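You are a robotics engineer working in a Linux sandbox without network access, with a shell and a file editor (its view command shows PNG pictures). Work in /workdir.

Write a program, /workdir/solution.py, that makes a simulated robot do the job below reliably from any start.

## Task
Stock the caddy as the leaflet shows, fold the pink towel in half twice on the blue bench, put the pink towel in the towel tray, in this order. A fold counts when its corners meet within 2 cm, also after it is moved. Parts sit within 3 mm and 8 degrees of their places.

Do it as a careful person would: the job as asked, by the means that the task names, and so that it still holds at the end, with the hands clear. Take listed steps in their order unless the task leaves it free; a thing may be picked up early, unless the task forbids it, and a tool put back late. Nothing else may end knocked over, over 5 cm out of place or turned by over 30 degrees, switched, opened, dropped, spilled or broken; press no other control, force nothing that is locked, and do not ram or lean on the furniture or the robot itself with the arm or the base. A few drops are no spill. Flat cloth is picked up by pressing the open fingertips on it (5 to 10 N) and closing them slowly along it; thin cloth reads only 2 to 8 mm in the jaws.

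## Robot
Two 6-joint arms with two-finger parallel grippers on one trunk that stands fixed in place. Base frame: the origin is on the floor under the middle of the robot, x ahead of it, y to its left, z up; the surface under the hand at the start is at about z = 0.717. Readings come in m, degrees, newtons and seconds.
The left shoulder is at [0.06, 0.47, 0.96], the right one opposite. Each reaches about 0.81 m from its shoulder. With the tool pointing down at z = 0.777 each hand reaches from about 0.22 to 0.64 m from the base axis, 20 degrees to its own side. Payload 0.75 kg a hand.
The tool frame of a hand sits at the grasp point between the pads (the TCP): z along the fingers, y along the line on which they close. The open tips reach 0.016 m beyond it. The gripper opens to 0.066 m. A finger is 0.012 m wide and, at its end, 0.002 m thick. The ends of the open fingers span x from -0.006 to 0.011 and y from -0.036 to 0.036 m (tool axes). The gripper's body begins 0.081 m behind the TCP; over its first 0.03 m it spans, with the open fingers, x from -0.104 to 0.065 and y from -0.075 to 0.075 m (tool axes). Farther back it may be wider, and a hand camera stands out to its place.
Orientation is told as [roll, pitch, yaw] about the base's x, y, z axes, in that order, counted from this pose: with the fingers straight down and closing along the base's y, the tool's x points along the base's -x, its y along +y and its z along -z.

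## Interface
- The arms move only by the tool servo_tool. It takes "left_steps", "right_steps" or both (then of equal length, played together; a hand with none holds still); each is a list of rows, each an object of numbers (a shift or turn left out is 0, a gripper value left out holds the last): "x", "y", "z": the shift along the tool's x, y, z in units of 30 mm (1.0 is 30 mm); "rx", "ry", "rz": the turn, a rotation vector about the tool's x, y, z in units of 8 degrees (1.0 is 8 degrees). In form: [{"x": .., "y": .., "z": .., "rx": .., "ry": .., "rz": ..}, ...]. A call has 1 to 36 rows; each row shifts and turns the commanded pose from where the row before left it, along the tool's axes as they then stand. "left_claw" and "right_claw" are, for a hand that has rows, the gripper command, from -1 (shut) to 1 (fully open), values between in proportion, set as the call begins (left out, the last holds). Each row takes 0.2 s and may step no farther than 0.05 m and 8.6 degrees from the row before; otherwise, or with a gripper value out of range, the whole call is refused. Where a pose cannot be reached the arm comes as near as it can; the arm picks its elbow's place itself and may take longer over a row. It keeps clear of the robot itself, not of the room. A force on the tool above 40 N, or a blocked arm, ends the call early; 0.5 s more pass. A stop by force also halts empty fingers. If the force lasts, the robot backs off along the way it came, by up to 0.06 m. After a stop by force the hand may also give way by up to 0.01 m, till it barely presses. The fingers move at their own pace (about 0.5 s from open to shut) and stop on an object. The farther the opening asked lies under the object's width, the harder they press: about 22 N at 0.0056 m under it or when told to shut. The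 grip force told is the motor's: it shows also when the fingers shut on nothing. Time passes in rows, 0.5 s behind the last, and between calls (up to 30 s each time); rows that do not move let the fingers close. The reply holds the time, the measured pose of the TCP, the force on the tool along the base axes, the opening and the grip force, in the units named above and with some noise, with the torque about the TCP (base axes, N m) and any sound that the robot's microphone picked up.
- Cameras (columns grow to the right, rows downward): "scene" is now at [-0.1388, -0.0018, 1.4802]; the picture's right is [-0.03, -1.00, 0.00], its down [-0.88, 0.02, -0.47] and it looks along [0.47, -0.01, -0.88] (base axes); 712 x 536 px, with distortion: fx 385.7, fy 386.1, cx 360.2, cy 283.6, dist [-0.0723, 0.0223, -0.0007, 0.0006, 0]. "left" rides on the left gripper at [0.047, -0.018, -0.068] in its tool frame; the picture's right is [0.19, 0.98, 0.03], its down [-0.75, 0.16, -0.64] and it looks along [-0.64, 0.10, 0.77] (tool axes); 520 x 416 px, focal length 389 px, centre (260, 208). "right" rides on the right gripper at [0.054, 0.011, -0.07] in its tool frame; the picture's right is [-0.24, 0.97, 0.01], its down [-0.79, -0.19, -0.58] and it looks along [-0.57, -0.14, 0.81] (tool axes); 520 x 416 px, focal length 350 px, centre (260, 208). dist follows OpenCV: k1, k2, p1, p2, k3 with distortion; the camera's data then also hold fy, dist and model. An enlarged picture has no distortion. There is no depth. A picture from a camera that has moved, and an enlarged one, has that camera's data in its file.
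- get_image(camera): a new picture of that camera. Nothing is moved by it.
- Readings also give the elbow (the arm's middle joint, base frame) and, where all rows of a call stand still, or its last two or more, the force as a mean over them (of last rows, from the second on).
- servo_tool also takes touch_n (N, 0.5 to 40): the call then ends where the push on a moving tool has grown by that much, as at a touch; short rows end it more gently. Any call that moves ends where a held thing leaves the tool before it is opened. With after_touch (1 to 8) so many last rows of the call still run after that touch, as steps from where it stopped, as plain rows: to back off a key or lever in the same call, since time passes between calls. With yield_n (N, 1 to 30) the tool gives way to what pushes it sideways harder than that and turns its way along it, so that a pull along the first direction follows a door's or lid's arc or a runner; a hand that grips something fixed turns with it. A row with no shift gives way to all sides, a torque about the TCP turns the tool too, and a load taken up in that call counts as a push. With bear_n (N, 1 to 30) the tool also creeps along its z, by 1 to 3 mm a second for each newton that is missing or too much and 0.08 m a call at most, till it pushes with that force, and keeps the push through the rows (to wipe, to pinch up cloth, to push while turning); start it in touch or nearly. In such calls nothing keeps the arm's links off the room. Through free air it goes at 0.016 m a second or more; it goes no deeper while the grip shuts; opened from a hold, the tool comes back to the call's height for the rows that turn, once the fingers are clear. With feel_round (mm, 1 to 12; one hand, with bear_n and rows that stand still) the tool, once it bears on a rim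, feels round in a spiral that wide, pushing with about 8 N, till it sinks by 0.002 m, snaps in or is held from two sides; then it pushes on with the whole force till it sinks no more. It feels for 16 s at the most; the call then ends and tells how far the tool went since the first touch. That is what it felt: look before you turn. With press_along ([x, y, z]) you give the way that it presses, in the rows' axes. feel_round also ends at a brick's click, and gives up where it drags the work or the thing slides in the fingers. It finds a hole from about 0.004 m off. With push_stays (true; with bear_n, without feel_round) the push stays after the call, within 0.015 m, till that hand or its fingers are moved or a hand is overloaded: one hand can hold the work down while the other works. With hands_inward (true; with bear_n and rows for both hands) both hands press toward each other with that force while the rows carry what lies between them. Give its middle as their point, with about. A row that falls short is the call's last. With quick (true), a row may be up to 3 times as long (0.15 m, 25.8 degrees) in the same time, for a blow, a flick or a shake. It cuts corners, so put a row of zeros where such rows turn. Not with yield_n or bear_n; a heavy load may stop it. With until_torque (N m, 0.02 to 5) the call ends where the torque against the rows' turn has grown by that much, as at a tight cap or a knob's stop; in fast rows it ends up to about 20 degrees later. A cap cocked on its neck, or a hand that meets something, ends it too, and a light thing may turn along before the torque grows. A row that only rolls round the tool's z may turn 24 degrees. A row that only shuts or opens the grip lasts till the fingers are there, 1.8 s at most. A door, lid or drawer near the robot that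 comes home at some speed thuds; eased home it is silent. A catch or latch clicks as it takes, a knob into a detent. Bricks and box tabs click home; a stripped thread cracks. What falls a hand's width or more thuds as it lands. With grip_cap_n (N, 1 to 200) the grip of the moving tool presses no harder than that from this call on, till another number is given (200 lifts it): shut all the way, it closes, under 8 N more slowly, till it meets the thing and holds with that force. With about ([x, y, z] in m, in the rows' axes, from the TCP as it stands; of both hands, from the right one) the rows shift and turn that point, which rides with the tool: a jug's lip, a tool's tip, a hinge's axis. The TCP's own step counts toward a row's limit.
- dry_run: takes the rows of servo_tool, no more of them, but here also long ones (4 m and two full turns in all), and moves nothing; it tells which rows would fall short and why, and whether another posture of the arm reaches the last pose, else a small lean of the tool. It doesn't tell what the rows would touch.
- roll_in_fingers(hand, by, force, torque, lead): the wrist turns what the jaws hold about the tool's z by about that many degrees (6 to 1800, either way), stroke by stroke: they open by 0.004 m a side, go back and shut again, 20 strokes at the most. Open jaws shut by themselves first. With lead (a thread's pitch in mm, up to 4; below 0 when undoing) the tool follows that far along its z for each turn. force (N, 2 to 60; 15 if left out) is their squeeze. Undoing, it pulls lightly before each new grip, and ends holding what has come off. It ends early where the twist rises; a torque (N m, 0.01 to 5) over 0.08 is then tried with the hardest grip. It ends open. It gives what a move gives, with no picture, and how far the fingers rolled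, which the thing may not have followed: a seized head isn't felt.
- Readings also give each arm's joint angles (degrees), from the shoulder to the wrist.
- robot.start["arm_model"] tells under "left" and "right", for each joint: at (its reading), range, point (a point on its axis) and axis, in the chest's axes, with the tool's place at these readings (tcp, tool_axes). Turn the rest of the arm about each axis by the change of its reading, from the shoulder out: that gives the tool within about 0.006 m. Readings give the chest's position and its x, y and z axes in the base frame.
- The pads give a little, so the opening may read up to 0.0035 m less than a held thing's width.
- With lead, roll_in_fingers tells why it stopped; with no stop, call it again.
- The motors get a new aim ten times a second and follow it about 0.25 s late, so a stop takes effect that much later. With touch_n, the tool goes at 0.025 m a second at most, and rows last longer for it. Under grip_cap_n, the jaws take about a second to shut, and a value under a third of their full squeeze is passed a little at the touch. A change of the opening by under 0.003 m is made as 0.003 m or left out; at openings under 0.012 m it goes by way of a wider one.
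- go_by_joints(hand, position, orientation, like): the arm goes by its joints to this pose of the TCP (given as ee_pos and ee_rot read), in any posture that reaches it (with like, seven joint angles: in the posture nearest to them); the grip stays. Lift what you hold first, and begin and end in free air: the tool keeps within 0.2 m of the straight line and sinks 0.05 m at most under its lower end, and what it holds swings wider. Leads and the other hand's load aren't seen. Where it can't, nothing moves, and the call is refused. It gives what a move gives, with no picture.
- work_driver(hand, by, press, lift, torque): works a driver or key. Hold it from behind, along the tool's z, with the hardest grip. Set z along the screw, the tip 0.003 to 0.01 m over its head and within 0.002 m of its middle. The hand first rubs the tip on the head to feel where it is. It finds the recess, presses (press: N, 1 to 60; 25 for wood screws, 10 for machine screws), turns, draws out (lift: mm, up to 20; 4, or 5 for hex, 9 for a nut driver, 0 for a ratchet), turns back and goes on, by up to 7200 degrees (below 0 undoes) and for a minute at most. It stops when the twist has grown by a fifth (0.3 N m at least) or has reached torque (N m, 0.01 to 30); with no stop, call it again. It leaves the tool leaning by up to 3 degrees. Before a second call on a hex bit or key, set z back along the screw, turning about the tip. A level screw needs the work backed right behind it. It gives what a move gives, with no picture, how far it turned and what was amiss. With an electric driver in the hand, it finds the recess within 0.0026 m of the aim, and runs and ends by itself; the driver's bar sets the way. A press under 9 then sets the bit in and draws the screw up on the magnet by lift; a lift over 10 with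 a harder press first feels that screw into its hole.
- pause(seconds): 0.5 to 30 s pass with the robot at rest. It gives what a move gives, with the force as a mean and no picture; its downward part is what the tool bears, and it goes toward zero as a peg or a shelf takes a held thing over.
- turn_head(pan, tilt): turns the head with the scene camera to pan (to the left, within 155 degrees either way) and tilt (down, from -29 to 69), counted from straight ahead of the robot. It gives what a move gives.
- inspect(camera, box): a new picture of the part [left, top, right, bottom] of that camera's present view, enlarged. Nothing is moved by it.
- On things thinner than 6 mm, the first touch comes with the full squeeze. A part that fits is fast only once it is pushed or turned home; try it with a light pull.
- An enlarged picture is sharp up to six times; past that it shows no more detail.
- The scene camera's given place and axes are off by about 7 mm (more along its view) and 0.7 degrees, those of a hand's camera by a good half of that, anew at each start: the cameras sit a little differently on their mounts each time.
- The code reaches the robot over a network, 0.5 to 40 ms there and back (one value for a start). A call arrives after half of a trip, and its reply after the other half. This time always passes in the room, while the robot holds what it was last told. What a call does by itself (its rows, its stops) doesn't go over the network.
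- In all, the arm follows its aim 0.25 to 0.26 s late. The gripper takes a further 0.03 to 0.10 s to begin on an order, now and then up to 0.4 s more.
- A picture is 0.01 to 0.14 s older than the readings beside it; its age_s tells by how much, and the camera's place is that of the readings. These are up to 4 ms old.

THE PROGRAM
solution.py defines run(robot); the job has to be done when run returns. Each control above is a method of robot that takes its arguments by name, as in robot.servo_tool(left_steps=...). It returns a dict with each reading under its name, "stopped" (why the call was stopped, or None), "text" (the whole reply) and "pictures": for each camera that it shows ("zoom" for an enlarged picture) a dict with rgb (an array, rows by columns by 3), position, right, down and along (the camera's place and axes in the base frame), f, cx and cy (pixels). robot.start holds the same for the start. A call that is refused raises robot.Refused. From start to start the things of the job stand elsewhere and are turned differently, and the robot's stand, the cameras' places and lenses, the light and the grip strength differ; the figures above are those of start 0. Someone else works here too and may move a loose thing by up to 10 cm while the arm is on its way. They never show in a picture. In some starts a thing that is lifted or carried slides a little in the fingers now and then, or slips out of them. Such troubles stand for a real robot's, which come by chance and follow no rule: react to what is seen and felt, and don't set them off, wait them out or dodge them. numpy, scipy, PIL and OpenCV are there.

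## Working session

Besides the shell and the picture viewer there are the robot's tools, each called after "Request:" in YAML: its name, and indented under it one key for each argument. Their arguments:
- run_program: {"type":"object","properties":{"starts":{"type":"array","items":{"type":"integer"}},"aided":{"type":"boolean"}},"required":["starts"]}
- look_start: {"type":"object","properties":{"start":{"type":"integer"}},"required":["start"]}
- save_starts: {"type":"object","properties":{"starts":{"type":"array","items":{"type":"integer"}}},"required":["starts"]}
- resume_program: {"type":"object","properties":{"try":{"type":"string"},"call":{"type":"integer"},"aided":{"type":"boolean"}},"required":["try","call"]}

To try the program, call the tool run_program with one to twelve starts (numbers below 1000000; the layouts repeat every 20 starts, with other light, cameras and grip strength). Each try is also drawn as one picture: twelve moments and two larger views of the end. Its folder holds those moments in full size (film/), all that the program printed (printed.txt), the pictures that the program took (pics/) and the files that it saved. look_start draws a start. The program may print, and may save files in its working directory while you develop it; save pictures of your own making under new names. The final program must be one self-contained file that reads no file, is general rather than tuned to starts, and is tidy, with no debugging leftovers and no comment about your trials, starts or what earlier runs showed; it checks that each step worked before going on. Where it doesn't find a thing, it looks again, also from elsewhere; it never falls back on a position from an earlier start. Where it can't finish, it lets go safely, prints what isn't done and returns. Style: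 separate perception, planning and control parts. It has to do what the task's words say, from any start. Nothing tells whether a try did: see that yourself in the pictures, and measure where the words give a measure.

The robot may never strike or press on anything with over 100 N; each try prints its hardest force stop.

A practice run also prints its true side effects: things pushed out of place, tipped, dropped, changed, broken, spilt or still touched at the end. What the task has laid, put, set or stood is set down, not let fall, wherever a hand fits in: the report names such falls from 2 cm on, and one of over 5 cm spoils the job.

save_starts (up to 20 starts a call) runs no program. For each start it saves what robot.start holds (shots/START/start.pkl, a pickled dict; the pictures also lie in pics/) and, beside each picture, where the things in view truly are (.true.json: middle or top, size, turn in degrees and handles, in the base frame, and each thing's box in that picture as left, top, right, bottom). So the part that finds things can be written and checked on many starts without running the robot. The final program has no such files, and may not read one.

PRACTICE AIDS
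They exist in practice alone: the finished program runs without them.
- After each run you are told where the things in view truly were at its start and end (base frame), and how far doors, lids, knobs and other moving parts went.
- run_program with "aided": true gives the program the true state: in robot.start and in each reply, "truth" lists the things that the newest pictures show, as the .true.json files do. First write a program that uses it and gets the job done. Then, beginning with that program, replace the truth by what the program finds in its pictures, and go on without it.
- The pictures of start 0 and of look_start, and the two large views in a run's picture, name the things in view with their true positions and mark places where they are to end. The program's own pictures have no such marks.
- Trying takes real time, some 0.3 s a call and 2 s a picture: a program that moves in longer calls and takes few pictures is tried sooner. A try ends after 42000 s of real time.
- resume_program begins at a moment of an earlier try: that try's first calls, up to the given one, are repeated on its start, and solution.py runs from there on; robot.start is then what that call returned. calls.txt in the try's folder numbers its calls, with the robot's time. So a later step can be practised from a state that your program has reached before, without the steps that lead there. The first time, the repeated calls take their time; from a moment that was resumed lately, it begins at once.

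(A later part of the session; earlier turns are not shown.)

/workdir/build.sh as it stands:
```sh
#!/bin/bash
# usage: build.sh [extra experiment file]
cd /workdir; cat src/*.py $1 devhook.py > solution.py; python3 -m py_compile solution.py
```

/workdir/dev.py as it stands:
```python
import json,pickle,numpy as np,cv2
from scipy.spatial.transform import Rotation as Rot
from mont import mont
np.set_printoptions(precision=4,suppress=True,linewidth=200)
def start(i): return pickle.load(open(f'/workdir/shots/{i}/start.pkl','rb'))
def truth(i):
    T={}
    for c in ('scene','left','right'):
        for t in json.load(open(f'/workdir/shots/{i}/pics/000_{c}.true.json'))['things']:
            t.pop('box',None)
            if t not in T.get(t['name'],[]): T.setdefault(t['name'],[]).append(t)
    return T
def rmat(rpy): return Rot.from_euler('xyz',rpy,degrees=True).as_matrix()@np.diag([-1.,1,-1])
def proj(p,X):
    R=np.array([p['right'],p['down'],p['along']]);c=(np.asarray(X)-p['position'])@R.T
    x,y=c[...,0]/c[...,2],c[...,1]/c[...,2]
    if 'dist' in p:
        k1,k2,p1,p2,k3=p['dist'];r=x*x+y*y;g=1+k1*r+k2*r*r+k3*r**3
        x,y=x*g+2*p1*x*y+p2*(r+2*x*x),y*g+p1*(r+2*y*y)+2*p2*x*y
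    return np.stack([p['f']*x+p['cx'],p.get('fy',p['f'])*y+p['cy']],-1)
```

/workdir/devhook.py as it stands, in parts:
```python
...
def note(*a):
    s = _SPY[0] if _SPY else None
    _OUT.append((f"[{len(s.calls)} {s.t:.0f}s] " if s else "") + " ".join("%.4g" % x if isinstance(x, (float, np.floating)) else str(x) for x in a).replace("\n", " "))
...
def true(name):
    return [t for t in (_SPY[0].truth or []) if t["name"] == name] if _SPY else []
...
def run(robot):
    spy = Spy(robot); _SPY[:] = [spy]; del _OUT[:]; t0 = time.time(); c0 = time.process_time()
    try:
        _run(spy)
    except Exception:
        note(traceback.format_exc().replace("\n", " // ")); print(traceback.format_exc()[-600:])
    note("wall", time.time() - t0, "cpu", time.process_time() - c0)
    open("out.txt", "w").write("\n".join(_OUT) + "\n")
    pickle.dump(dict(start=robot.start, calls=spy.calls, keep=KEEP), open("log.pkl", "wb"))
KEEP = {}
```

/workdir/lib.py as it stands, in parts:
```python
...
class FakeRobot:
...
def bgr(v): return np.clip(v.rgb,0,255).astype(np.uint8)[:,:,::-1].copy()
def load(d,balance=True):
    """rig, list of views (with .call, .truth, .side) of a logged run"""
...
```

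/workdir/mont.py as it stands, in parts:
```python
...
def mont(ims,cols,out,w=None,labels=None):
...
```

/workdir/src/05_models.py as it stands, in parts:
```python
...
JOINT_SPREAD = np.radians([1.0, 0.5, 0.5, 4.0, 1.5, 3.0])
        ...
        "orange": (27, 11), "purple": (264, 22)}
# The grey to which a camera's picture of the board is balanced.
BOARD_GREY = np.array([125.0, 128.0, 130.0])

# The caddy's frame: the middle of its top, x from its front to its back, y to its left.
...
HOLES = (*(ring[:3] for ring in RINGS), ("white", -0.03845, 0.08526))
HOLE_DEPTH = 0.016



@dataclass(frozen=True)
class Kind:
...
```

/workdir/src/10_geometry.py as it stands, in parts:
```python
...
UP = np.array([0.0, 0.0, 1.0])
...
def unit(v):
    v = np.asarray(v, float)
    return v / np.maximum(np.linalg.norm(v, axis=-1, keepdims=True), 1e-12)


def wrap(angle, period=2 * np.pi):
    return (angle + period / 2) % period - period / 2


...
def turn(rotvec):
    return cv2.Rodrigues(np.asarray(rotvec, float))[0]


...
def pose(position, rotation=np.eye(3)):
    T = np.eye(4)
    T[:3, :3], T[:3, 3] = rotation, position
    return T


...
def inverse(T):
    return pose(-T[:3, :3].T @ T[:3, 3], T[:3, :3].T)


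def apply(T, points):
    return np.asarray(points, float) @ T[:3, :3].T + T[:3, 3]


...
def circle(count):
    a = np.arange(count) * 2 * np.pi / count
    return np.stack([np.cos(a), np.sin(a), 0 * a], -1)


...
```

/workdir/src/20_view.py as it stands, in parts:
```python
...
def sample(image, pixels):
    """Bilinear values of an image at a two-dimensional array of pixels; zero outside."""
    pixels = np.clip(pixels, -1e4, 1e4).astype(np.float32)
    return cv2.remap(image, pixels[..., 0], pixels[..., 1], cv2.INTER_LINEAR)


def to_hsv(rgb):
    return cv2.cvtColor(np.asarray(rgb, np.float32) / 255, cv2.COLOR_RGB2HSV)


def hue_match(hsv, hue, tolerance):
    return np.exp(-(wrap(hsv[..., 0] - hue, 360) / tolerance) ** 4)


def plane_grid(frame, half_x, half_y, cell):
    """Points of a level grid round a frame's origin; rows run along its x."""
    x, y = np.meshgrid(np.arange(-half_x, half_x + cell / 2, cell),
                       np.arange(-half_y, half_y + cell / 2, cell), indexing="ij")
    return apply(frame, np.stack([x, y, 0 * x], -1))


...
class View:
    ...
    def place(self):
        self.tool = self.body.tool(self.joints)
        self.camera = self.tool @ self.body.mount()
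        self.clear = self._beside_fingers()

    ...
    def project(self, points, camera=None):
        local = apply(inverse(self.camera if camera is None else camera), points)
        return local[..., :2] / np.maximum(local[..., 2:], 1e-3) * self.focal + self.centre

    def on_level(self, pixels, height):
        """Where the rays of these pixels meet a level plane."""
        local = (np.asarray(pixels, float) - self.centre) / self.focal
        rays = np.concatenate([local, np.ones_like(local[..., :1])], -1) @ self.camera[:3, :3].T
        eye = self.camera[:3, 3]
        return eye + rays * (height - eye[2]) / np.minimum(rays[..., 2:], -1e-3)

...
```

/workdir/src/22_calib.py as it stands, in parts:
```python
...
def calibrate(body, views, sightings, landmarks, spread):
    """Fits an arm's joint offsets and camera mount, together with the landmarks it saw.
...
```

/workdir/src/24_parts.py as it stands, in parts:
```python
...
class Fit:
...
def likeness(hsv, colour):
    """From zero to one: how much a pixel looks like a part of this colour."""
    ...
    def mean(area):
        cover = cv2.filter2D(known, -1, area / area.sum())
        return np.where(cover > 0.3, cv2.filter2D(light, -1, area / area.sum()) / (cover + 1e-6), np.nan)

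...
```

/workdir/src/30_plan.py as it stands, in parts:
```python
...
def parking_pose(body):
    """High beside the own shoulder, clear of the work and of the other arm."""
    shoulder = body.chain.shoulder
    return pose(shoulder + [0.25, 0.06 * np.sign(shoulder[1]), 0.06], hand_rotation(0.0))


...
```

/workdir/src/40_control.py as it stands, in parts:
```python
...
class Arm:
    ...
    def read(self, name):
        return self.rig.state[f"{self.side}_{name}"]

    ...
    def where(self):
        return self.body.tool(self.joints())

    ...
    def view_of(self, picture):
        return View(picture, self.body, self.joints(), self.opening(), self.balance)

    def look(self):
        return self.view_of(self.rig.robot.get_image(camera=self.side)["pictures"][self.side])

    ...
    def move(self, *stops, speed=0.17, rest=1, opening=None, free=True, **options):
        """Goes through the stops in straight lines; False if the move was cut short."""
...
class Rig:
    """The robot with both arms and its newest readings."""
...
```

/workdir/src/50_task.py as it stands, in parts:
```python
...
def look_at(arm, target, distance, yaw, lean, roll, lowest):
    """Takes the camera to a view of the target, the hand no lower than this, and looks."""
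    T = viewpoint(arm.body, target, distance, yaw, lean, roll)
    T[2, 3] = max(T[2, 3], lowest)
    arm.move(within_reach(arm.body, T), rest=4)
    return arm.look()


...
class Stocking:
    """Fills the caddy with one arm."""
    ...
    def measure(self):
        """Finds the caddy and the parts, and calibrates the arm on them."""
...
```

View /workdir/tmp/m.png

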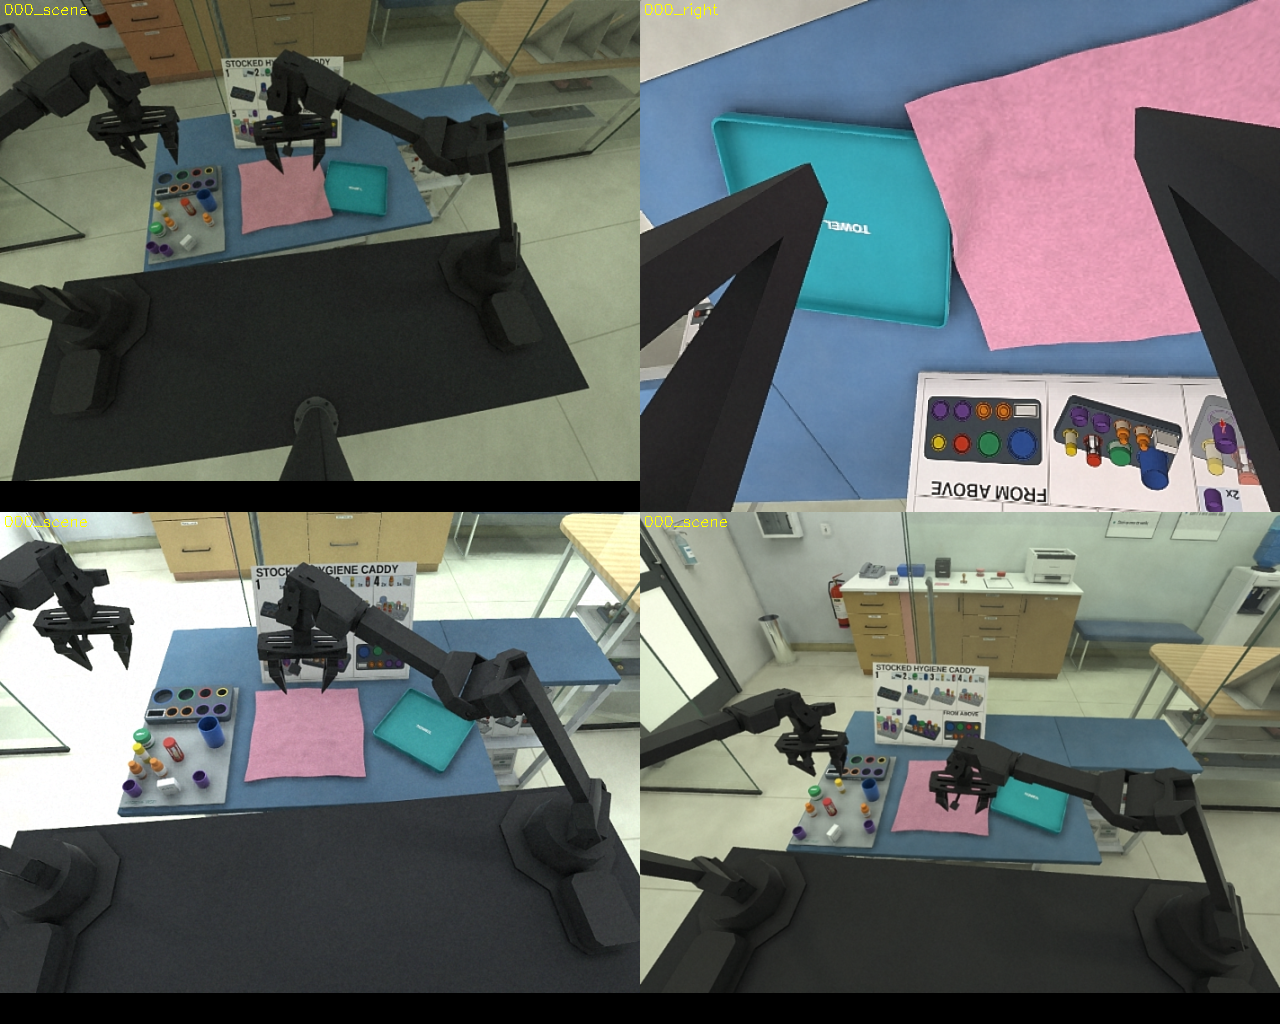

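```bash
cd /workdir && cat > tmp/a.py <<'E'
import sys;sys.path.insert(0,'/workdir')
from lib import *
ims=[]
for i in range(20):
    st=start(i);T=truth(i);rig=Rig(FakeRobot(st));v=rig.right.view_of(st['pictures']['right'])
    c=np.array(T['pink towel'][0]['own_corners']);m=c.mean(0)
    def col(g):
        p=v.project(g);ok=sample(v.clear,p)>.99
        if ok.sum()<5: return None
        x=np.median(sample(v.rgb,p)[ok],0);h=to_hsv(x[None,None])[0,0];return x.round().astype(int).tolist(),round(float(h[0])),round(float(h[1]),2)
    tr=T.get('towel tray');tp=tr[-1].get('centre',tr[-1].get('top')) if tr else [9,9,0]
    print(i,col(plane_grid(pose(m),.1,.1,.005)),col(plane_grid(pose((c[0]+c[1])/2-[.03,0,0]),.005,.1,.005)),col(plane_grid(pose(tp),.06,.06,.005)))
    ims.append(bgr(v))
mont(ims,5,'tmp/m.png',300,[str(i) for i in range(20)])
E
python3 tmp/a.py
```

```text
0 ([200, 142, 162], 340, 0.29) ([76, 105, 124], 204, 0.39) ([51, 148, 148], 180, 0.66)
1 ([251, 179, 196], 346, 0.29) None None
2 ([195, 138, 156], 341, 0.29) ([76, 109, 127], 202, 0.4) ([49, 74, 87], 201, 0.44)
3 ([212, 152, 181], 332, 0.29) None ([63, 175, 178], 182, 0.65)
4 ([186, 129, 142], 346, 0.31) None ([39, 148, 154], 183, 0.75)
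5 ([255, 169, 213], 329, 0.34) None ([78, 183, 180], 178, 0.57)
6 ([213, 142, 156], 348, 0.33) None ([62, 166, 167], 181, 0.63)
7 ([255, 177, 218], 329, 0.3) ([92, 130, 166], 209, 0.44) ([59, 198, 194], 178, 0.7)
8 ([224, 159, 173], 347, 0.29) None ([72, 163, 160], 178, 0.56)
9 ([208, 145, 185], 321, 0.3) ([90, 117, 154], 215, 0.42) ([60, 168, 192], 191, 0.69)
10 ([215, 152, 170], 343, 0.29) ([87, 114, 136], 207, 0.36) None
11 ([238, 164, 197], 333, 0.31) None ([68, 183, 195], 186, 0.65)
12 ([252, 166, 198], 338, 0.34) None ([66, 180, 211], 193, 0.69)
13 ([196, 135, 152], 343, 0.31) ([71, 98, 117], 205, 0.39) ([55, 156, 150], 176, 0.65)
14 ([255, 187, 212], 338, 0.27) ([113, 143, 164], 204, 0.31) ([78, 195, 178], 171, 0.6)
15 ([249, 166, 188], 344, 0.33) ([112, 148, 178], 208, 0.37) ([47, 44, 45], 348, 0.05)
16 ([235, 183, 242], 293, 0.24) None ([65, 207, 230], 188, 0.72)
17 ([197, 153, 164], 345, 0.22) ([77, 115, 132], 199, 0.42) ([50, 170, 168], 179, 0.71)
18 ([200, 135, 166], 331, 0.32) ([77, 104, 132], 211, 0.42) None
19 ([229, 155, 180], 340, 0.32) ([87, 117, 151], 212, 0.42) ([58, 170, 185], 187, 0.69)
```

View /workdir/tmp/m.png

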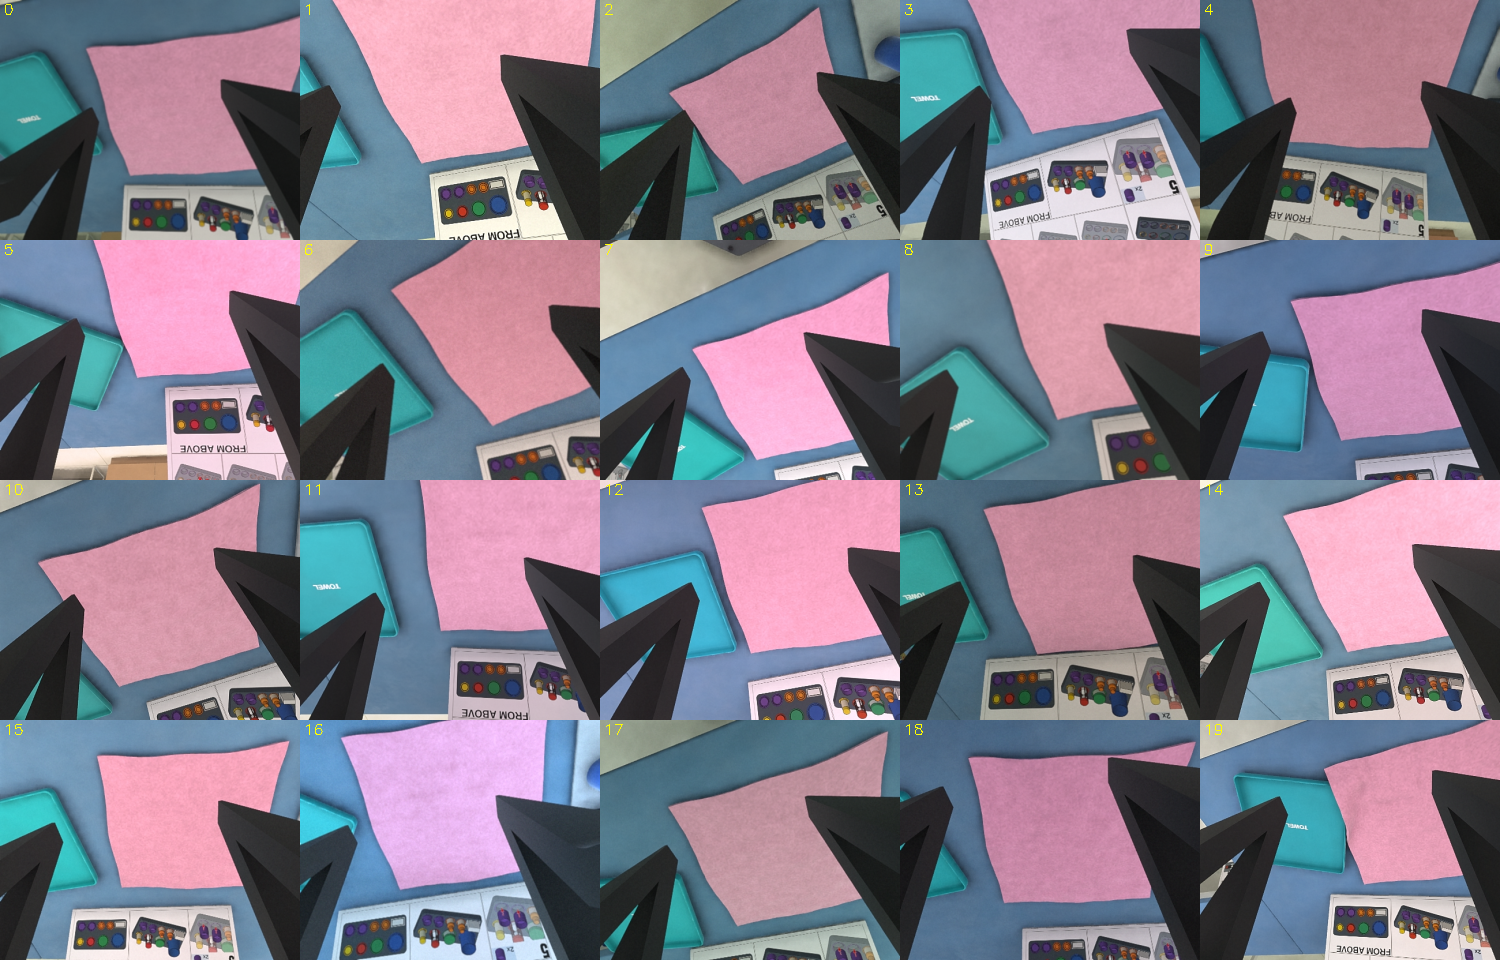

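```bash
cd /workdir && cat > src/26_towel.py <<'E'
# ======================================================================
# Perception: the towel and the tray
# ======================================================================

def pinkness(hsv):
    return hue_match(hsv, 327, 44) * np.clip((hsv[..., 1] - 0.09) / 0.08, 0, 1) * (hsv[..., 2] > 0.28)


def tealness(hsv):
    return hue_match(hsv, 180, 17) * np.clip((hsv[..., 1] - 0.4) / 0.1, 0, 1) * (hsv[..., 2] > 0.15)


def largest_patch(mask):
    labels, count = ndimage.label(mask)
    return labels == 1 + np.argmax(np.bincount(labels.ravel())[1:]) if count else mask


class Chart:
    """What several views show of one level, as seen from straight above."""
    CELL = 0.0015

    def __init__(self, views, height):
        self.views = views
        self.grid = plane_grid(pose([0.47, -0.05, height]), 0.36, 0.6, self.CELL)
        self.pixels = [view.project(self.grid) for view in views]
        self.weights = []
        for view, pixels in zip(views, self.pixels):
            rays = view.camera[:3, 3] - self.grid
            self.weights.append(sample(view.clear, pixels) * rays[..., 2] ** 2 / (rays ** 2).sum(-1) ** 2)
        self.known = sum(self.weights) > 0

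    def patch(self, likeness):
        """The cells of the largest patch of one look."""
        alike = sum(weight * sample(np.float32(likeness(view.hsv)), pixels)
                    for view, pixels, weight in zip(self.views, self.pixels, self.weights))
        mask = ndimage.binary_opening(alike > 0.5 * sum(self.weights), iterations=1)
        return ndimage.binary_fill_holes(largest_patch(mask))

    def area(self, patch):
        return patch.sum() * self.CELL ** 2

    def unseen_border(self, patch):
        """Points beside the patch that no view shows."""
        return self.grid[ndimage.binary_dilation(patch, iterations=4) & ~self.known]

    def box(self, patch):
        """The frame and the half sides of the least rectangle round a patch; its x points ahead."""
        points = self.grid[patch]
        angle = np.radians(cv2.minAreaRect(np.float32(points[:, :2]))[2])
        rotation = turn(UP * wrap(angle, np.pi / 2))
        local = points @ rotation
        return pose(rotation @ (local.max(0) + local.min(0)) / 2, rotation), np.ptp(local, axis=0) / 2


# The ways out of a rectangle to its corners: near left, near right, far right, far left.
DIAGONALS = np.array([[-1.0, 1, 0], [-1, -1, 0], [1, -1, 0], [1, 1, 0]])


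@dataclass
class Cloth:
    """The towel's outline: the rectangle round it, and the points that it covers."""
    frame: np.ndarray
    half: np.ndarray
    points: np.ndarray

    @property
    def middle(self):
        return self.frame[:3, 3]

    @property
    def outward(self):
        return unit(DIAGONALS @ self.frame[:3, :3].T)

    @property
    def corners(self):
        return self.points[np.argmax(self.points @ self.outward.T, 0)]


def towel_balance(view):
    """The gains for red, green and blue that give the towel its usual pink."""
    towel = largest_patch(pinkness(view.hsv) > 0.5)
    return TOWEL_PINK / np.median(view.rgb[towel], 0) if towel.sum() > 2000 else 1.0


def corner_pixel(view, expected, outward):
    """Where a view shows this corner of the flat towel, or None."""
    pink = np.float32(pinkness(view.hsv))
    contours = cv2.findContours(np.uint8(pink > 0.5), cv2.RETR_EXTERNAL, cv2.CHAIN_APPROX_NONE)[0]
    pixels = np.vstack([np.zeros((1, 2))] + [c[:, 0] for c in contours if cv2.contourArea(c) > 1200])
    offsets = view.on_level(pixels, expected[2]) - expected
    near = np.linalg.norm(offsets, axis=1) < 0.12
    pixel = pixels[np.argmax(np.where(near, offsets @ outward, -np.inf))]
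    around = view.project(view.on_level(pixel, expected[2]) + 0.015 * circle(48)[None])
    if (not near.any() or sample(view.clear, around).min() < 1
            or not 0.18 < sample(pink, around).mean() < 0.36):
        return None
    redness = cv2.GaussianBlur(np.maximum(view.rgb[..., 0] - view.rgb[..., 1], -25), (0, 0), 0.7)
    return cv2.cornerSubPix(redness, np.float32([[pixel]]), (7, 7), (1, 1),
                            (cv2.TERM_CRITERIA_COUNT, 10, 0))[0, 0].astype(float)


def corner_sightings(views, cloth):
    return [(view, [number], pixel, 0.7) for view in views for number in range(4)
            if (pixel := corner_pixel(view, cloth.corners[number], cloth.outward[number])) is not None]


def calibrate_on_towel(body, views, other_views, cloth):
    """Calibrates an arm on the towel's corners, which the other, calibrated arm has seen too.

    That also tells the one thing that the other arm could not find alone: its first joint's offset.
    Returns how the other arm's frame turns by it, the number of sightings and their miss."""
    theirs = corner_sightings(other_views, cloth)
    corners = least_squares(
        lambda z: np.concatenate([(z.reshape(4, 3) - cloth.corners).ravel() / 0.004] + [
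            (view.project(z.reshape(4, 3)[which[0]]) - pixel) / noise
            for view, which, pixel, noise in theirs]), cloth.corners.ravel(), loss="soft_l1").x.reshape(4, 3)
    other = other_views[0].body
    axis = pose(other.chain.points[0])

    def swing(angle):
        return axis @ pose(np.zeros(3), turn(other.chain.axes[0] * angle)) @ inverse(axis)

    sightings = corner_sightings(views, cloth)
    z, miss = calibrate(body, views, sightings, lambda z: apply(swing(z[0]), corners) + z[1:].reshape(4, 3),
                        [JOINT_SPREAD[0]] + [0.0015] * 12)
    note("corners", len(theirs), corners * 1e3, z[1:] * 1e3)
    other.errors[0] += z[0]
    for view in other_views:
        view.place()
    return swing(z[0]), len(sightings), miss


E
python3 - <<'E'
import re
p='/workdir/src/05_models.py';s=open(p).read()
s=s.replace('''# The grey to which a camera's picture of the board is balanced.
BOARD_GREY = np.array([125.0, 128.0, 130.0])
''','''# The colours to which a camera's pictures of the board or of the towel are balanced.
BOARD_GREY = np.array([125.0, 128.0, 130.0])
TOWEL_PINK = np.array([200.0, 139.0, 167.0])
BOARD_THICKNESS = 0.008
CLOTH_THICKNESS = 0.004
''').replace("HOLE_DEPTH = 0.016\n\n\n\n","HOLE_DEPTH = 0.016\n\n\n")
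open(p,'w').write(s)
E
cat > ex4.py <<'E'
TOWEL_LOOKS = ((0, 0, 0.40, 10, -15, 0), (-0.1, -0.15, 0.28, -30, -20, 0), (-0.15, -0.05, 0.28, 70, -10, 0),
               (0.15, -0.15, 0.26, 30, 20, 0), (0.1, 0.1, 0.42, 45, 20, -15), (-0.15, 0.15, 0.30, 70, 20, 0),
               (0, 0, 0.36, 100, 5, 15), (-0.05, -0.1, 0.33, 35, -30, -10))
def run(robot):
    rig=Rig(robot)
    rig.right.move(parking_pose(rig.right.body))
    S=Stocking(rig.left);S.measure()
    bench=S.caddy.board_height-BOARD_THICKNESS
    L,R=rig.left,rig.right
    lv=[look_at(L,np.array([.47,.03,bench]),.42,-35,0,0,bench+.14)]
    ch=Chart(lv,bench+.003);p=ch.patch(pinkness);m=ch.grid[p].mean(0)
    for d,*a in (((0,0,0),.42,-75,10,0),((-.1,.1,0),.3,-10,-20,0),((.15,.15,0),.3,-30,15,0),((-.1,-.1,0),.35,-60,15,0)):
        lv.append(look_at(L,m+d,*a,bench+.14))
    ch=Chart(lv,bench+.003);p=ch.patch(pinkness);cloth=Cloth(*ch.box(p),ch.grid[p])
    note('left',cloth.corners*1e3,len(ch.unseen_border(p)));note('true',np.array(true('pink towel')[0]['own_corners'])*1e3)
    L.move(parking_pose(L.body))
    rv=[]
    for x,y,*a in TOWEL_LOOKS:
        rv.append(look_at(R,apply(cloth.frame,[x,y,0]),*a,bench+.12))
        if len(rv)==1: R.balance=R.balance*towel_balance(rv[0])
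    KEEP['left']=L.body.errors.copy();KEEP['right_balance']=R.balance
    sw,n,miss=calibrate_on_towel(R.body,rv,lv,cloth)
    note(n,miss,np.degrees(R.body.errors[:6]),R.body.errors[6:]*1e3,np.degrees(L.body.errors[0]))
    KEEP['left2']=L.body.errors;KEEP['right']=R.body.errors;KEEP['bench']=bench;KEEP['swing']=sw
    for vs in (lv,rv):
        ch=Chart(vs,bench+.003);p=ch.patch(pinkness);cloth=Cloth(*ch.box(p),ch.grid[p])
        note('err',(cloth.corners-np.array(true('pink towel')[0]['own_corners']))*1e3)
    R.move(parking_pose(R.body))
E
sed -i 's/print(traceback.format_exc()\[-600:\])/print(traceback.format_exc()[-200:])/' devhook.py; ./build.sh ex4.py
```

```text
(no output)
```

Request:
run_program:
  starts: [0,2,13,14,16,19]
  aided: true

```text
start 0: the program ran to its end; ended at 98 s after 52 calls; force stops 0; side effects: none; picture: runs/013_start0/film.png
truly, at the start (base frame, m): mouthwash beaker middle [0.434, 0.26, 0.76], turned -88.0 degrees; polish tub middle [0.4, 0.427, 0.746], turned 99.0 degrees; brushing timer middle [0.434, 0.386, 0.76], turned 143.0 degrees; microbrush tube middle [0.345, 0.469, 0.757], turned -87.0 degrees; mixing pot middle [0.302, 0.408, 0.743], turned -8.0 degrees; mixing pot middle [0.276, 0.317, 0.743], turned 96.0 degrees; varnish bottle middle [0.354, 0.378, 0.755], turned -130.0 degrees; varnish bottle middle [0.366, 0.258, 0.755], turned -88.0 degrees; floss dispenser middle [0.32, 0.334, 0.748], turned 26.0 degrees; pink towel middle [0.467, 0.018, 0.72], its own corners [[0.307, 0.171, 0.72], [0.315, -0.131, 0.721], [0.619, -0.129, 0.72], [0.611, 0.174, 0.72]], 100% lying open; blue bench top [0.592, 0.018, 0.717], turned -88.0 degrees; towel tray top [0.433, -0.288, 0.721], turned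 -81.0 degrees; hygiene set-up board middle [0.435, 0.347, 0.721], turned -88.0 degrees; hygiene caddy middle [0.541, 0.351, 0.737], turned -88.0 degrees; towel tray middle [0.433, -0.288, 0.728], turned -81.0 degrees
truly, at the end (base frame, m): mouthwash beaker middle [0.434, 0.26, 0.76], turned -88.0 degrees; polish tub middle [0.4, 0.427, 0.746], turned 99.0 degrees; brushing timer middle [0.434, 0.386, 0.76], turned 143.0 degrees; microbrush tube middle [0.345, 0.469, 0.757], turned -87.0 degrees; mixing pot middle [0.302, 0.408, 0.743], turned -8.0 degrees; mixing pot middle [0.276, 0.317, 0.743], turned 96.0 degrees; varnish bottle middle [0.354, 0.378, 0.755], turned -130.0 degrees; varnish bottle middle [0.366, 0.258, 0.755], turned -88.0 degrees; floss dispenser middle [0.32, 0.334, 0.748], turned 26.0 degrees; pink towel middle [0.467, 0.018, 0.72], its own corners [[0.307, 0.171, 0.72], [0.315, -0.131, 0.721], [0.619, -0.129, 0.72], [0.611, 0.174, 0.72]], 100% lying open; blue bench top [0.592, 0.018, 0.717], turned -88.0 degrees; towel tray top [0.433, -0.288, 0.721], turned -81.0 degrees; hygiene set-up board middle [0.435, 0.347, 0.721], turned -88.0 degrees; towel tray middle [0.433, -0.288, 0.728], turned -81.0 degrees; hygiene caddy middle [0.541, 0.351, 0.737], turned -88.0 degrees

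start 2: the program ran to its end; ended at 94 s after 52 calls; force stops 0; side effects: none; picture: runs/013_start2/film.png
truly, at the start (base frame, m): mouthwash beaker middle [0.462, 0.171, 0.756], turned -81.0 degrees; polish tub middle [0.42, 0.311, 0.741], turned -125.0 degrees; brushing timer middle [0.359, 0.335, 0.755], turned -26.0 degrees; microbrush tube middle [0.331, 0.201, 0.752], turned 96.0 degrees; mixing pot middle [0.278, 0.26, 0.738], turned 50.0 degrees; mixing pot middle [0.325, 0.126, 0.738], turned -14.0 degrees; varnish bottle middle [0.403, 0.24, 0.75], turned 178.0 degrees; varnish bottle middle [0.442, 0.253, 0.75], turned -169.0 degrees; floss dispenser middle [0.273, 0.335, 0.743], turned 2.0 degrees; pink towel middle [0.527, -0.074, 0.714], its own corners [[0.349, 0.058, 0.714], [0.394, -0.241, 0.715], [0.694, -0.202, 0.714], [0.65, 0.097, 0.714]], 100% lying open; blue bench top [0.651, -0.059, 0.712], turned -81.0 degrees; towel tray top [0.549, -0.36, 0.716], turned -98.0 degrees; hygiene set-up board middle [0.455, 0.249, 0.716], turned -81.0 degrees; hygiene caddy middle [0.573, 0.267, 0.732], turned -81.0 degrees
truly, at the end (base frame, m): mouthwash beaker middle [0.462, 0.171, 0.756], turned -81.0 degrees; polish tub middle [0.42, 0.311, 0.741], turned -125.0 degrees; brushing timer middle [0.359, 0.335, 0.755], turned -26.0 degrees; microbrush tube middle [0.331, 0.201, 0.752], turned 96.0 degrees; mixing pot middle [0.278, 0.26, 0.738], turned 50.0 degrees; mixing pot middle [0.325, 0.126, 0.738], turned -14.0 degrees; varnish bottle middle [0.403, 0.24, 0.75], turned 178.0 degrees; varnish bottle middle [0.442, 0.253, 0.75], turned -169.0 degrees; floss dispenser middle [0.273, 0.335, 0.743], turned 2.0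 degrees; pink towel middle [0.527, -0.074, 0.714], its own corners [[0.349, 0.058, 0.714], [0.394, -0.241, 0.715], [0.694, -0.202, 0.714], [0.65, 0.097, 0.714]], 100% lying open; blue bench top [0.651, -0.059, 0.712], turned -81.0 degrees; towel tray top [0.549, -0.36, 0.716], turned -98.0 degrees; towel tray middle [0.549, -0.36, 0.722], turned -98.0 degrees; hygiene set-up board middle [0.455, 0.249, 0.716], turned -81.0 degrees

start 13: the program ran to its end; ended at 98 s after 52 calls; force stops 0; side effects: none; picture: runs/013_start13/film.png
truly, at the start (base frame, m): mouthwash beaker middle [0.448, 0.167, 0.77], turned -85.0 degrees; polish tub middle [0.419, 0.34, 0.754], turned 130.0 degrees; brushing timer middle [0.338, 0.342, 0.769], turned -54.0 degrees; microbrush tube middle [0.355, 0.301, 0.766], turned -30.0 degrees; mixing pot middle [0.294, 0.335, 0.751], turned -23.0 degrees; mixing pot middle [0.306, 0.175, 0.751], turned -157.0 degrees; varnish bottle middle [0.356, 0.257, 0.764], turned -39.0 degrees; varnish bottle middle [0.425, 0.247, 0.764], turned -85.0 degrees; floss dispenser middle [0.317, 0.215, 0.756], turned 147.0 degrees; pink towel middle [0.496, -0.073, 0.726], its own corners [[0.327, 0.07, 0.726], [0.352, -0.231, 0.728], [0.655, -0.212, 0.726], [0.63, 0.09, 0.726]], 100% lying open; blue bench top [0.62, -0.067, 0.723], turned -85.0 degrees; towel tray top [0.487, -0.42, 0.727], turned -86.0 degrees; hygiene set-up board middle [0.445, 0.253, 0.728], turned -85.0 degrees; hygiene caddy middle [0.553, 0.263, 0.745], turned -85.0 degrees; towel tray middle [0.487, -0.42, 0.734], turned -86.0 degrees
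truly, at the end (base frame, m): mouthwash beaker middle [0.448, 0.167, 0.77], turned -85.0 degrees; polish tub middle [0.419, 0.34, 0.754], turned 130.0 degrees; brushing timer middle [0.338, 0.342, 0.769], turned -54.0 degrees; microbrush tube middle [0.355, 0.301, 0.766], turned -30.0 degrees; mixing pot middle [0.294, 0.335, 0.751], turned -23.0 degrees; mixing pot middle [0.306, 0.175, 0.751], turned -157.0 degrees; varnish bottle middle [0.356, 0.257, 0.764], turned -39.0 degrees; varnish bottle middle [0.425, 0.247, 0.764], turned -85.0 degrees; floss dispenser middle [0.317, 0.215, 0.756], turned 147.0 degrees; pink towel middle [0.496, -0.073, 0.726], its own corners [[0.327, 0.07, 0.726], [0.352, -0.231, 0.728], [0.655, -0.212, 0.726], [0.63, 0.09, 0.726]], 100% lying open; blue bench top [0.62, -0.067, 0.723], turned -85.0 degrees; towel tray top [0.487, -0.42, 0.727], turned -86.0 degrees; towel tray middle [0.487, -0.42, 0.734], turned -86.0 degrees; hygiene set-up board middle [0.445, 0.253, 0.728], turned -85.0 degrees

start 14: the program ran to its end; ended at 98 s after 52 calls; force stops 0; side effects: none; picture: runs/013_start14/film.png
truly, at the start (base frame, m): mouthwash beaker middle [0.45, 0.255, 0.766], turned -83.0 degrees; polish tub middle [0.443, 0.421, 0.75], turned -3.0 degrees; brushing timer middle [0.421, 0.363, 0.765], turned 175.0 degrees; microbrush tube middle [0.369, 0.429, 0.762], turned 104.0 degrees; mixing pot middle [0.297, 0.424, 0.747], turned 100.0 degrees; mixing pot middle [0.335, 0.224, 0.747], turned 64.0 degrees; varnish bottle middle [0.344, 0.329, 0.76], turned 165.0 degrees; varnish bottle middle [0.377, 0.246, 0.76], turned -83.0 degrees; floss dispenser middle [0.288, 0.287, 0.752], turned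 54.0 degrees; pink towel middle [0.505, 0.011, 0.722], its own corners [[0.332, 0.15, 0.722], [0.366, -0.151, 0.723], [0.668, -0.124, 0.722], [0.635, 0.177, 0.722]], 100% lying open; blue bench top [0.629, 0.02, 0.719], turned -83.0 degrees; towel tray top [0.567, -0.314, 0.723], turned -80.0 degrees; hygiene set-up board middle [0.446, 0.336, 0.723], turned -83.0 degrees; hygiene caddy middle [0.561, 0.349, 0.74], turned -83.0 degrees; towel tray middle [0.567, -0.314, 0.728], turned -80.0 degrees
truly, at the end (base frame, m): mouthwash beaker middle [0.45, 0.255, 0.766], turned -83.0 degrees; polish tub middle [0.443, 0.421, 0.75], turned -3.0 degrees; brushing timer middle [0.421, 0.363, 0.765], turned 175.0 degrees; microbrush tube middle [0.369, 0.429, 0.762], turned 104.0 degrees; mixing pot middle [0.297, 0.424, 0.747], turned 100.0 degrees; mixing pot middle [0.335, 0.224, 0.747], turned 64.0 degrees; varnish bottle middle [0.344, 0.329, 0.76], turned 165.0 degrees; varnish bottle middle [0.377, 0.246, 0.76], turned -83.0 degrees; floss dispenser middle [0.288, 0.287, 0.752], turned 54.0 degrees; pink towel middle [0.505, 0.011, 0.722], its own corners [[0.332, 0.15, 0.722], [0.366, -0.151, 0.723], [0.668, -0.124, 0.722], [0.635, 0.177, 0.722]], 100% lying open; blue bench top [0.629, 0.02, 0.719], turned -83.0 degrees; towel tray top [0.567, -0.314, 0.723], turned -80.0 degrees; hygiene set-up board middle [0.446, 0.336, 0.723], turned -83.0 degrees; hygiene caddy middle [0.561, 0.349, 0.74], turned -83.0 degrees; towel tray middle [0.567, -0.314, 0.728], turned -80.0 degrees

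start 16: the program ran to its end; ended at 99 s after 52 calls; force stops 0; side effects: none; picture: runs/013_start16/film.png
truly, at the start (base frame, m): mouthwash beaker middle [0.447, 0.243, 0.767], turned -92.0 degrees; polish tub middle [0.456, 0.429, 0.751], turned -87.0 degrees; brushing timer middle [0.401, 0.336, 0.765], turned 27.0 degrees; microbrush tube middle [0.4, 0.417, 0.762], turned -144.0 degrees; mixing pot middle [0.308, 0.429, 0.748], turned 29.0 degrees; mixing pot middle [0.318, 0.263, 0.748], turned -139.0 degrees; varnish bottle middle [0.354, 0.423, 0.76], turned -133.0 degrees; varnish bottle middle [0.356, 0.37, 0.76], turned 160.0 degrees; floss dispenser middle [0.303, 0.337, 0.753], turned 98.0 degrees; pink towel middle [0.463, -0.003, 0.725], its own corners [[0.314, 0.162, 0.725], [0.299, -0.14, 0.726], [0.602, -0.161, 0.725], [0.617, 0.141, 0.725]], 100% lying open; blue bench top [0.587, -0.013, 0.722], turned -92.0 degrees; towel tray top [0.434, -0.321, 0.726], turned -132.0 degrees; hygiene set-up board middle [0.456, 0.328, 0.726], turned -92.0 degrees; hygiene caddy middle [0.575, 0.323, 0.742], turned -92.0 degrees; towel tray middle [0.434, -0.321, 0.732], turned -132.0 degrees; caddy leaflet middle [0.743, -0.106, 0.862], turned -93.0 degrees
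truly, at the end (base frame, m): mouthwash beaker middle [0.447, 0.243, 0.767], turned -92.0 degrees; polish tub middle [0.456, 0.429, 0.751], turned -87.0 degrees; brushing timer middle [0.401, 0.336, 0.765], turned 27.0 degrees; microbrush tube middle [0.4, 0.417, 0.762], turned -144.0 degrees; mixing pot middle [0.308, 0.429, 0.748], turned 29.0 degrees; mixing pot middle [0.318, 0.263, 0.748], turned -139.0 degrees; varnish bottle middle [0.354, 0.423, 0.76], turned -133.0 degrees; varnish bottle middle [0.356, 0.37, 0.76], turned 160.0 degrees; floss dispenser middle [0.303, 0.337, 0.753], turned 98.0 degrees; pink towel middle [0.463, -0.003, 0.725], its own corners [[0.314, 0.162, 0.725], [0.299, -0.14, 0.726], [0.602, -0.161, 0.725], [0.617, 0.141, 0.725]], 100% lying open; blue bench top [0.587, -0.013, 0.722], turned -92.0 degrees; towel tray top [0.434, -0.321, 0.726], turned -132.0 degrees; towel tray middle [0.434, -0.321, 0.732], turned -132.0 degrees; hygiene set-up board middle [0.456, 0.328, 0.726], turned -92.0 degrees; hygiene caddy middle [0.575, 0.323, 0.742], turned -92.0 degrees

start 19: the program ran to its end; ended at 98 s after 52 calls; force stops 0; side effects: none; picture: runs/013_start19/film.png
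truly, at the start (base frame, m): mouthwash beaker middle [0.439, 0.272, 0.769], turned -86.0 degrees; polish tub middle [0.357, 0.426, 0.755], turned -86.0 degrees; brushing timer middle [0.423, 0.332, 0.768], turned -26.0 degrees; microbrush tube middle [0.427, 0.421, 0.766], turned -171.0 degrees; mixing pot middle [0.295, 0.433, 0.753], turned -43.0 degrees; mixing pot middle [0.28, 0.393, 0.753], turned 55.0 degrees; varnish bottle middle [0.369, 0.385, 0.764], turned -30.0 degrees; varnish bottle middle [0.368, 0.267, 0.764], turned -86.0 degrees; floss dispenser middle [0.295, 0.326, 0.757], turned 139.0 degrees; pink towel middle [0.483, 0.021, 0.732], its own corners [[0.317, 0.167, 0.731], [0.347, -0.133, 0.737], [0.638, -0.121, 0.731], [0.62, 0.181, 0.731]], 100% lying open; blue bench top [0.607, 0.025, 0.728], turned -86.0 degrees; towel tray top [0.454, -0.232, 0.732], turned -107.0 degrees; hygiene set-up board middle [0.439, 0.349, 0.732], turned -86.0 degrees; towel tray middle [0.454, -0.232, 0.738], turned -107.0 degrees; hygiene caddy middle [0.552, 0.357, 0.747], turned -86.0 degrees
truly, at the end (base frame, m): mouthwash beaker middle [0.439, 0.272, 0.769], turned -86.0 degrees; polish tub middle [0.357, 0.426, 0.755], turned -86.0 degrees; brushing timer middle [0.423, 0.332, 0.768], turned -26.0 degrees; microbrush tube middle [0.427, 0.421, 0.766], turned -171.0 degrees; mixing pot middle [0.295, 0.433, 0.753], turned -43.0 degrees; mixing pot middle [0.28, 0.393, 0.753], turned 55.0 degrees; varnish bottle middle [0.369, 0.385, 0.764], turned -30.0 degrees; varnish bottle middle [0.368, 0.267, 0.764], turned -86.0 degrees; floss dispenser middle [0.295, 0.326, 0.757], turned 139.0 degrees; pink towel middle [0.483, 0.021, 0.732], its own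 corners [[0.317, 0.167, 0.731], [0.347, -0.133, 0.737], [0.638, -0.121, 0.731], [0.62, 0.181, 0.731]], 100% lying open; blue bench top [0.607, 0.025, 0.728], turned -86.0 degrees; towel tray top [0.454, -0.232, 0.732], turned -107.0 degrees; hygiene set-up board middle [0.439, 0.349, 0.732], turned -86.0 degrees; hygiene caddy middle [0.552, 0.357, 0.747], turned -86.0 degrees; towel tray middle [0.454, -0.232, 0.738], turned -107.0 degrees
```

```bash
cd /workdir && for s in 0 2 13 14 16 19; do echo == $s; grep -vE 'cand|calib|wall|true|left ' runs/013_start$s/out.txt | cut -c1-260; done
cat > tmp/a.py <<'E'
import sys;sys.path.insert(0,'/workdir')
from lib import *
ims=[]
for s in (2,19):
    rig,V,caddy,L=load(f'runs/013_start{s}');K=L['keep'];lv=V[-13:-8];rv=V[-8:]
    ch=Chart(lv,K['bench']+.003);p=ch.patch(pinkness);cloth=Cloth(*ch.box(p),ch.grid[p])
    for v in lv+rv:
        im=bgr(v)
        for _,w,px,_ in corner_sightings([v],cloth): cv2.circle(im,tuple(np.round(px).astype(int).tolist()),8,(0,255,255),2)
        ims.append(im)
    ims+=[im*0,im*0]
mont(ims,5,'tmp/m.png',280)
E
python3 tmp/a.py
```

```text
== 0
[51 93s] corners 6 [[308.0 175.0 719.5]  [322.4 -133.0 719.1]  [624.1 -122.9 723.0]  [613.0 180.0 723.2]] [0.2 -0.3 1.8 -0.5 3.0 0.9 0.3 -0.6 -1.3 0.2 -0.4 -0.3]
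[51 93s] 12 0.6254 [1.8 0.5 0.2 -4.9 -1.1 -3.1] [-0.8 1.9 -3.0 6.4 1.1 -1.4] 0.6335
[51 93s] err [[-2.0 1.0 -0.5]  [-1.0 -0.0 -1.5]  [1.0 -0.5 -0.5]  [0.0 -0.5 -0.5]]
[51 93s] err [[-0.5 1.0 -0.5]  [0.5 -0.0 -1.5]  [-3.5 -0.5 -0.5]  [0.0 1.0 -0.5]]
== 2
[51 89s] corners 6 [[355.0 62.0 717.5]  [405.2 -241.8 716.3]  [704.9 -197.3 718.7]  [659.9 102.6 716.3]] [2.8 0.2 0.8 -1.3 5.0 0.7 -0.9 -0.3 -1.7 -0.2 0.0 0.1]
[51 89s] 12 0.6086 [-2.6 -0.2 0.4 6.6 -1.2 0.8] [0.4 -0.8 0.6 3.5 -0.2 3.3] 0.4737
[51 89s] err [[4.0 -0.0 1.8]  [7.0 -2.5 0.8]  [7.0 -1.0 1.8]  [6.0 -0.0 1.8]]
[51 89s] err [[7.0 1.5 1.8]  [5.5 2.0 0.8]  [4.0 2.0 1.8]  [6.0 -1.5 1.8]]
== 13
[51 92s] corners 9 [[338.4 77.9 729.2]  [373.5 -231.2 726.3]  [673.8 -200.0 726.5]  [641.7 103.5 727.8]] [0.8 -0.7 -0.2 -1.9 3.7 -0.3 0.6 0.8 0.2 0.1 -1.4 0.5]
[51 92s] 8 0.6429 [0.2 0.4 -0.2 -1.2 -0.6 -1.7] [0.7 2.3 13.6 -5.1 3.5 0.1] 1.388
[51 92s] err [[3.5 -0.0 0.1]  [5.5 -6.5 -1.9]  [5.5 -0.0 0.1]  [3.5 -2.0 0.1]]
[51 92s] err [[5.0 1.5 0.1]  [5.5 -2.0 -1.9]  [2.5 -0.0 0.1]  [2.0 -0.5 0.1]]
== 14
[51 92s] corners 6 [[323.9 144.9 723.8]  [355.3 -159.6 723.8]  [657.0 -132.9 727.0]  [630.6 167.7 724.5]] [1.9 0.3 1.6 -0.1 1.6 0.5 -0.3 -0.5 -0.2 -1.0 -0.2 -0.9]
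[51 92s] 11 0.8009 [0.9 0.2 -0.2 -2.8 1.2 -0.9] [1.2 0.5 5.8 -0.8 -5.1 -0.5] -0.4589
[51 92s] err [[-4.5 -5.0 1.5]  [-4.0 -4.0 0.5]  [-4.5 -4.0 1.5]  [-3.0 -6.5 1.5]]
[51 92s] err [[-3.0 -3.5 1.5]  [-4.0 -4.0 0.5]  [-4.5 -1.0 1.5]  [-7.5 -5.0 1.5]]
== 16
[51 94s] corners 8 [[326.6 171.1 727.2]  [320.9 -137.7 726.7]  [624.0 -148.1 730.5]  [636.5 154.4 724.8]] [2.8 -2.0 -0.8 -0.4 3.5 1.2 -0.9 -1.0 -0.8 -1.1 1.6 0.8]
[51 94s] 9 0.5855 [-1.4 0.0 -0.1 3.1 -0.9 2.0] [4.6 3.1 -0.5 -3.8 -5.7 2.1] 1.41
[51 94s] err [[7.5 2.5 -0.2]  [7.5 -3.0 -1.2]  [9.0 -6.0 -0.2]  [12.0 -3.5 -0.2]]
[51 94s] err [[10.5 1.0 -0.2]  [7.5 1.5 -1.2]  [7.5 -1.5 -0.2]  [9.0 -0.5 -0.2]]
== 19
[51 92s] corners 6 [[320.0 167.5 728.1]  [354.7 -146.2 727.1]  [643.3 -122.2 731.6]  [623.6 181.1 731.8]] [1.4 -0.7 0.4 -4.6 13.5 8.9 0.3 1.8 0.0 0.5 -0.9 -0.6]
[51 92s] 13 0.7521 [-1.1 0.4 -0.4 1.6 2.3 2.0] [1.8 1.7 -4.6 -3.5 0.7 2.7] 0.5803
[51 92s] err [[0.0 -2.5 -2.9]  [4.5 -16.0 -8.9]  [1.5 -7.0 -2.9]  [1.5 -6.0 -2.9]]
[51 92s] err [[3.0 -4.0 -2.9]  [0.0 -2.5 -8.9]  [1.5 -2.5 -2.9]  [1.5 -4.5 -2.9]]
```

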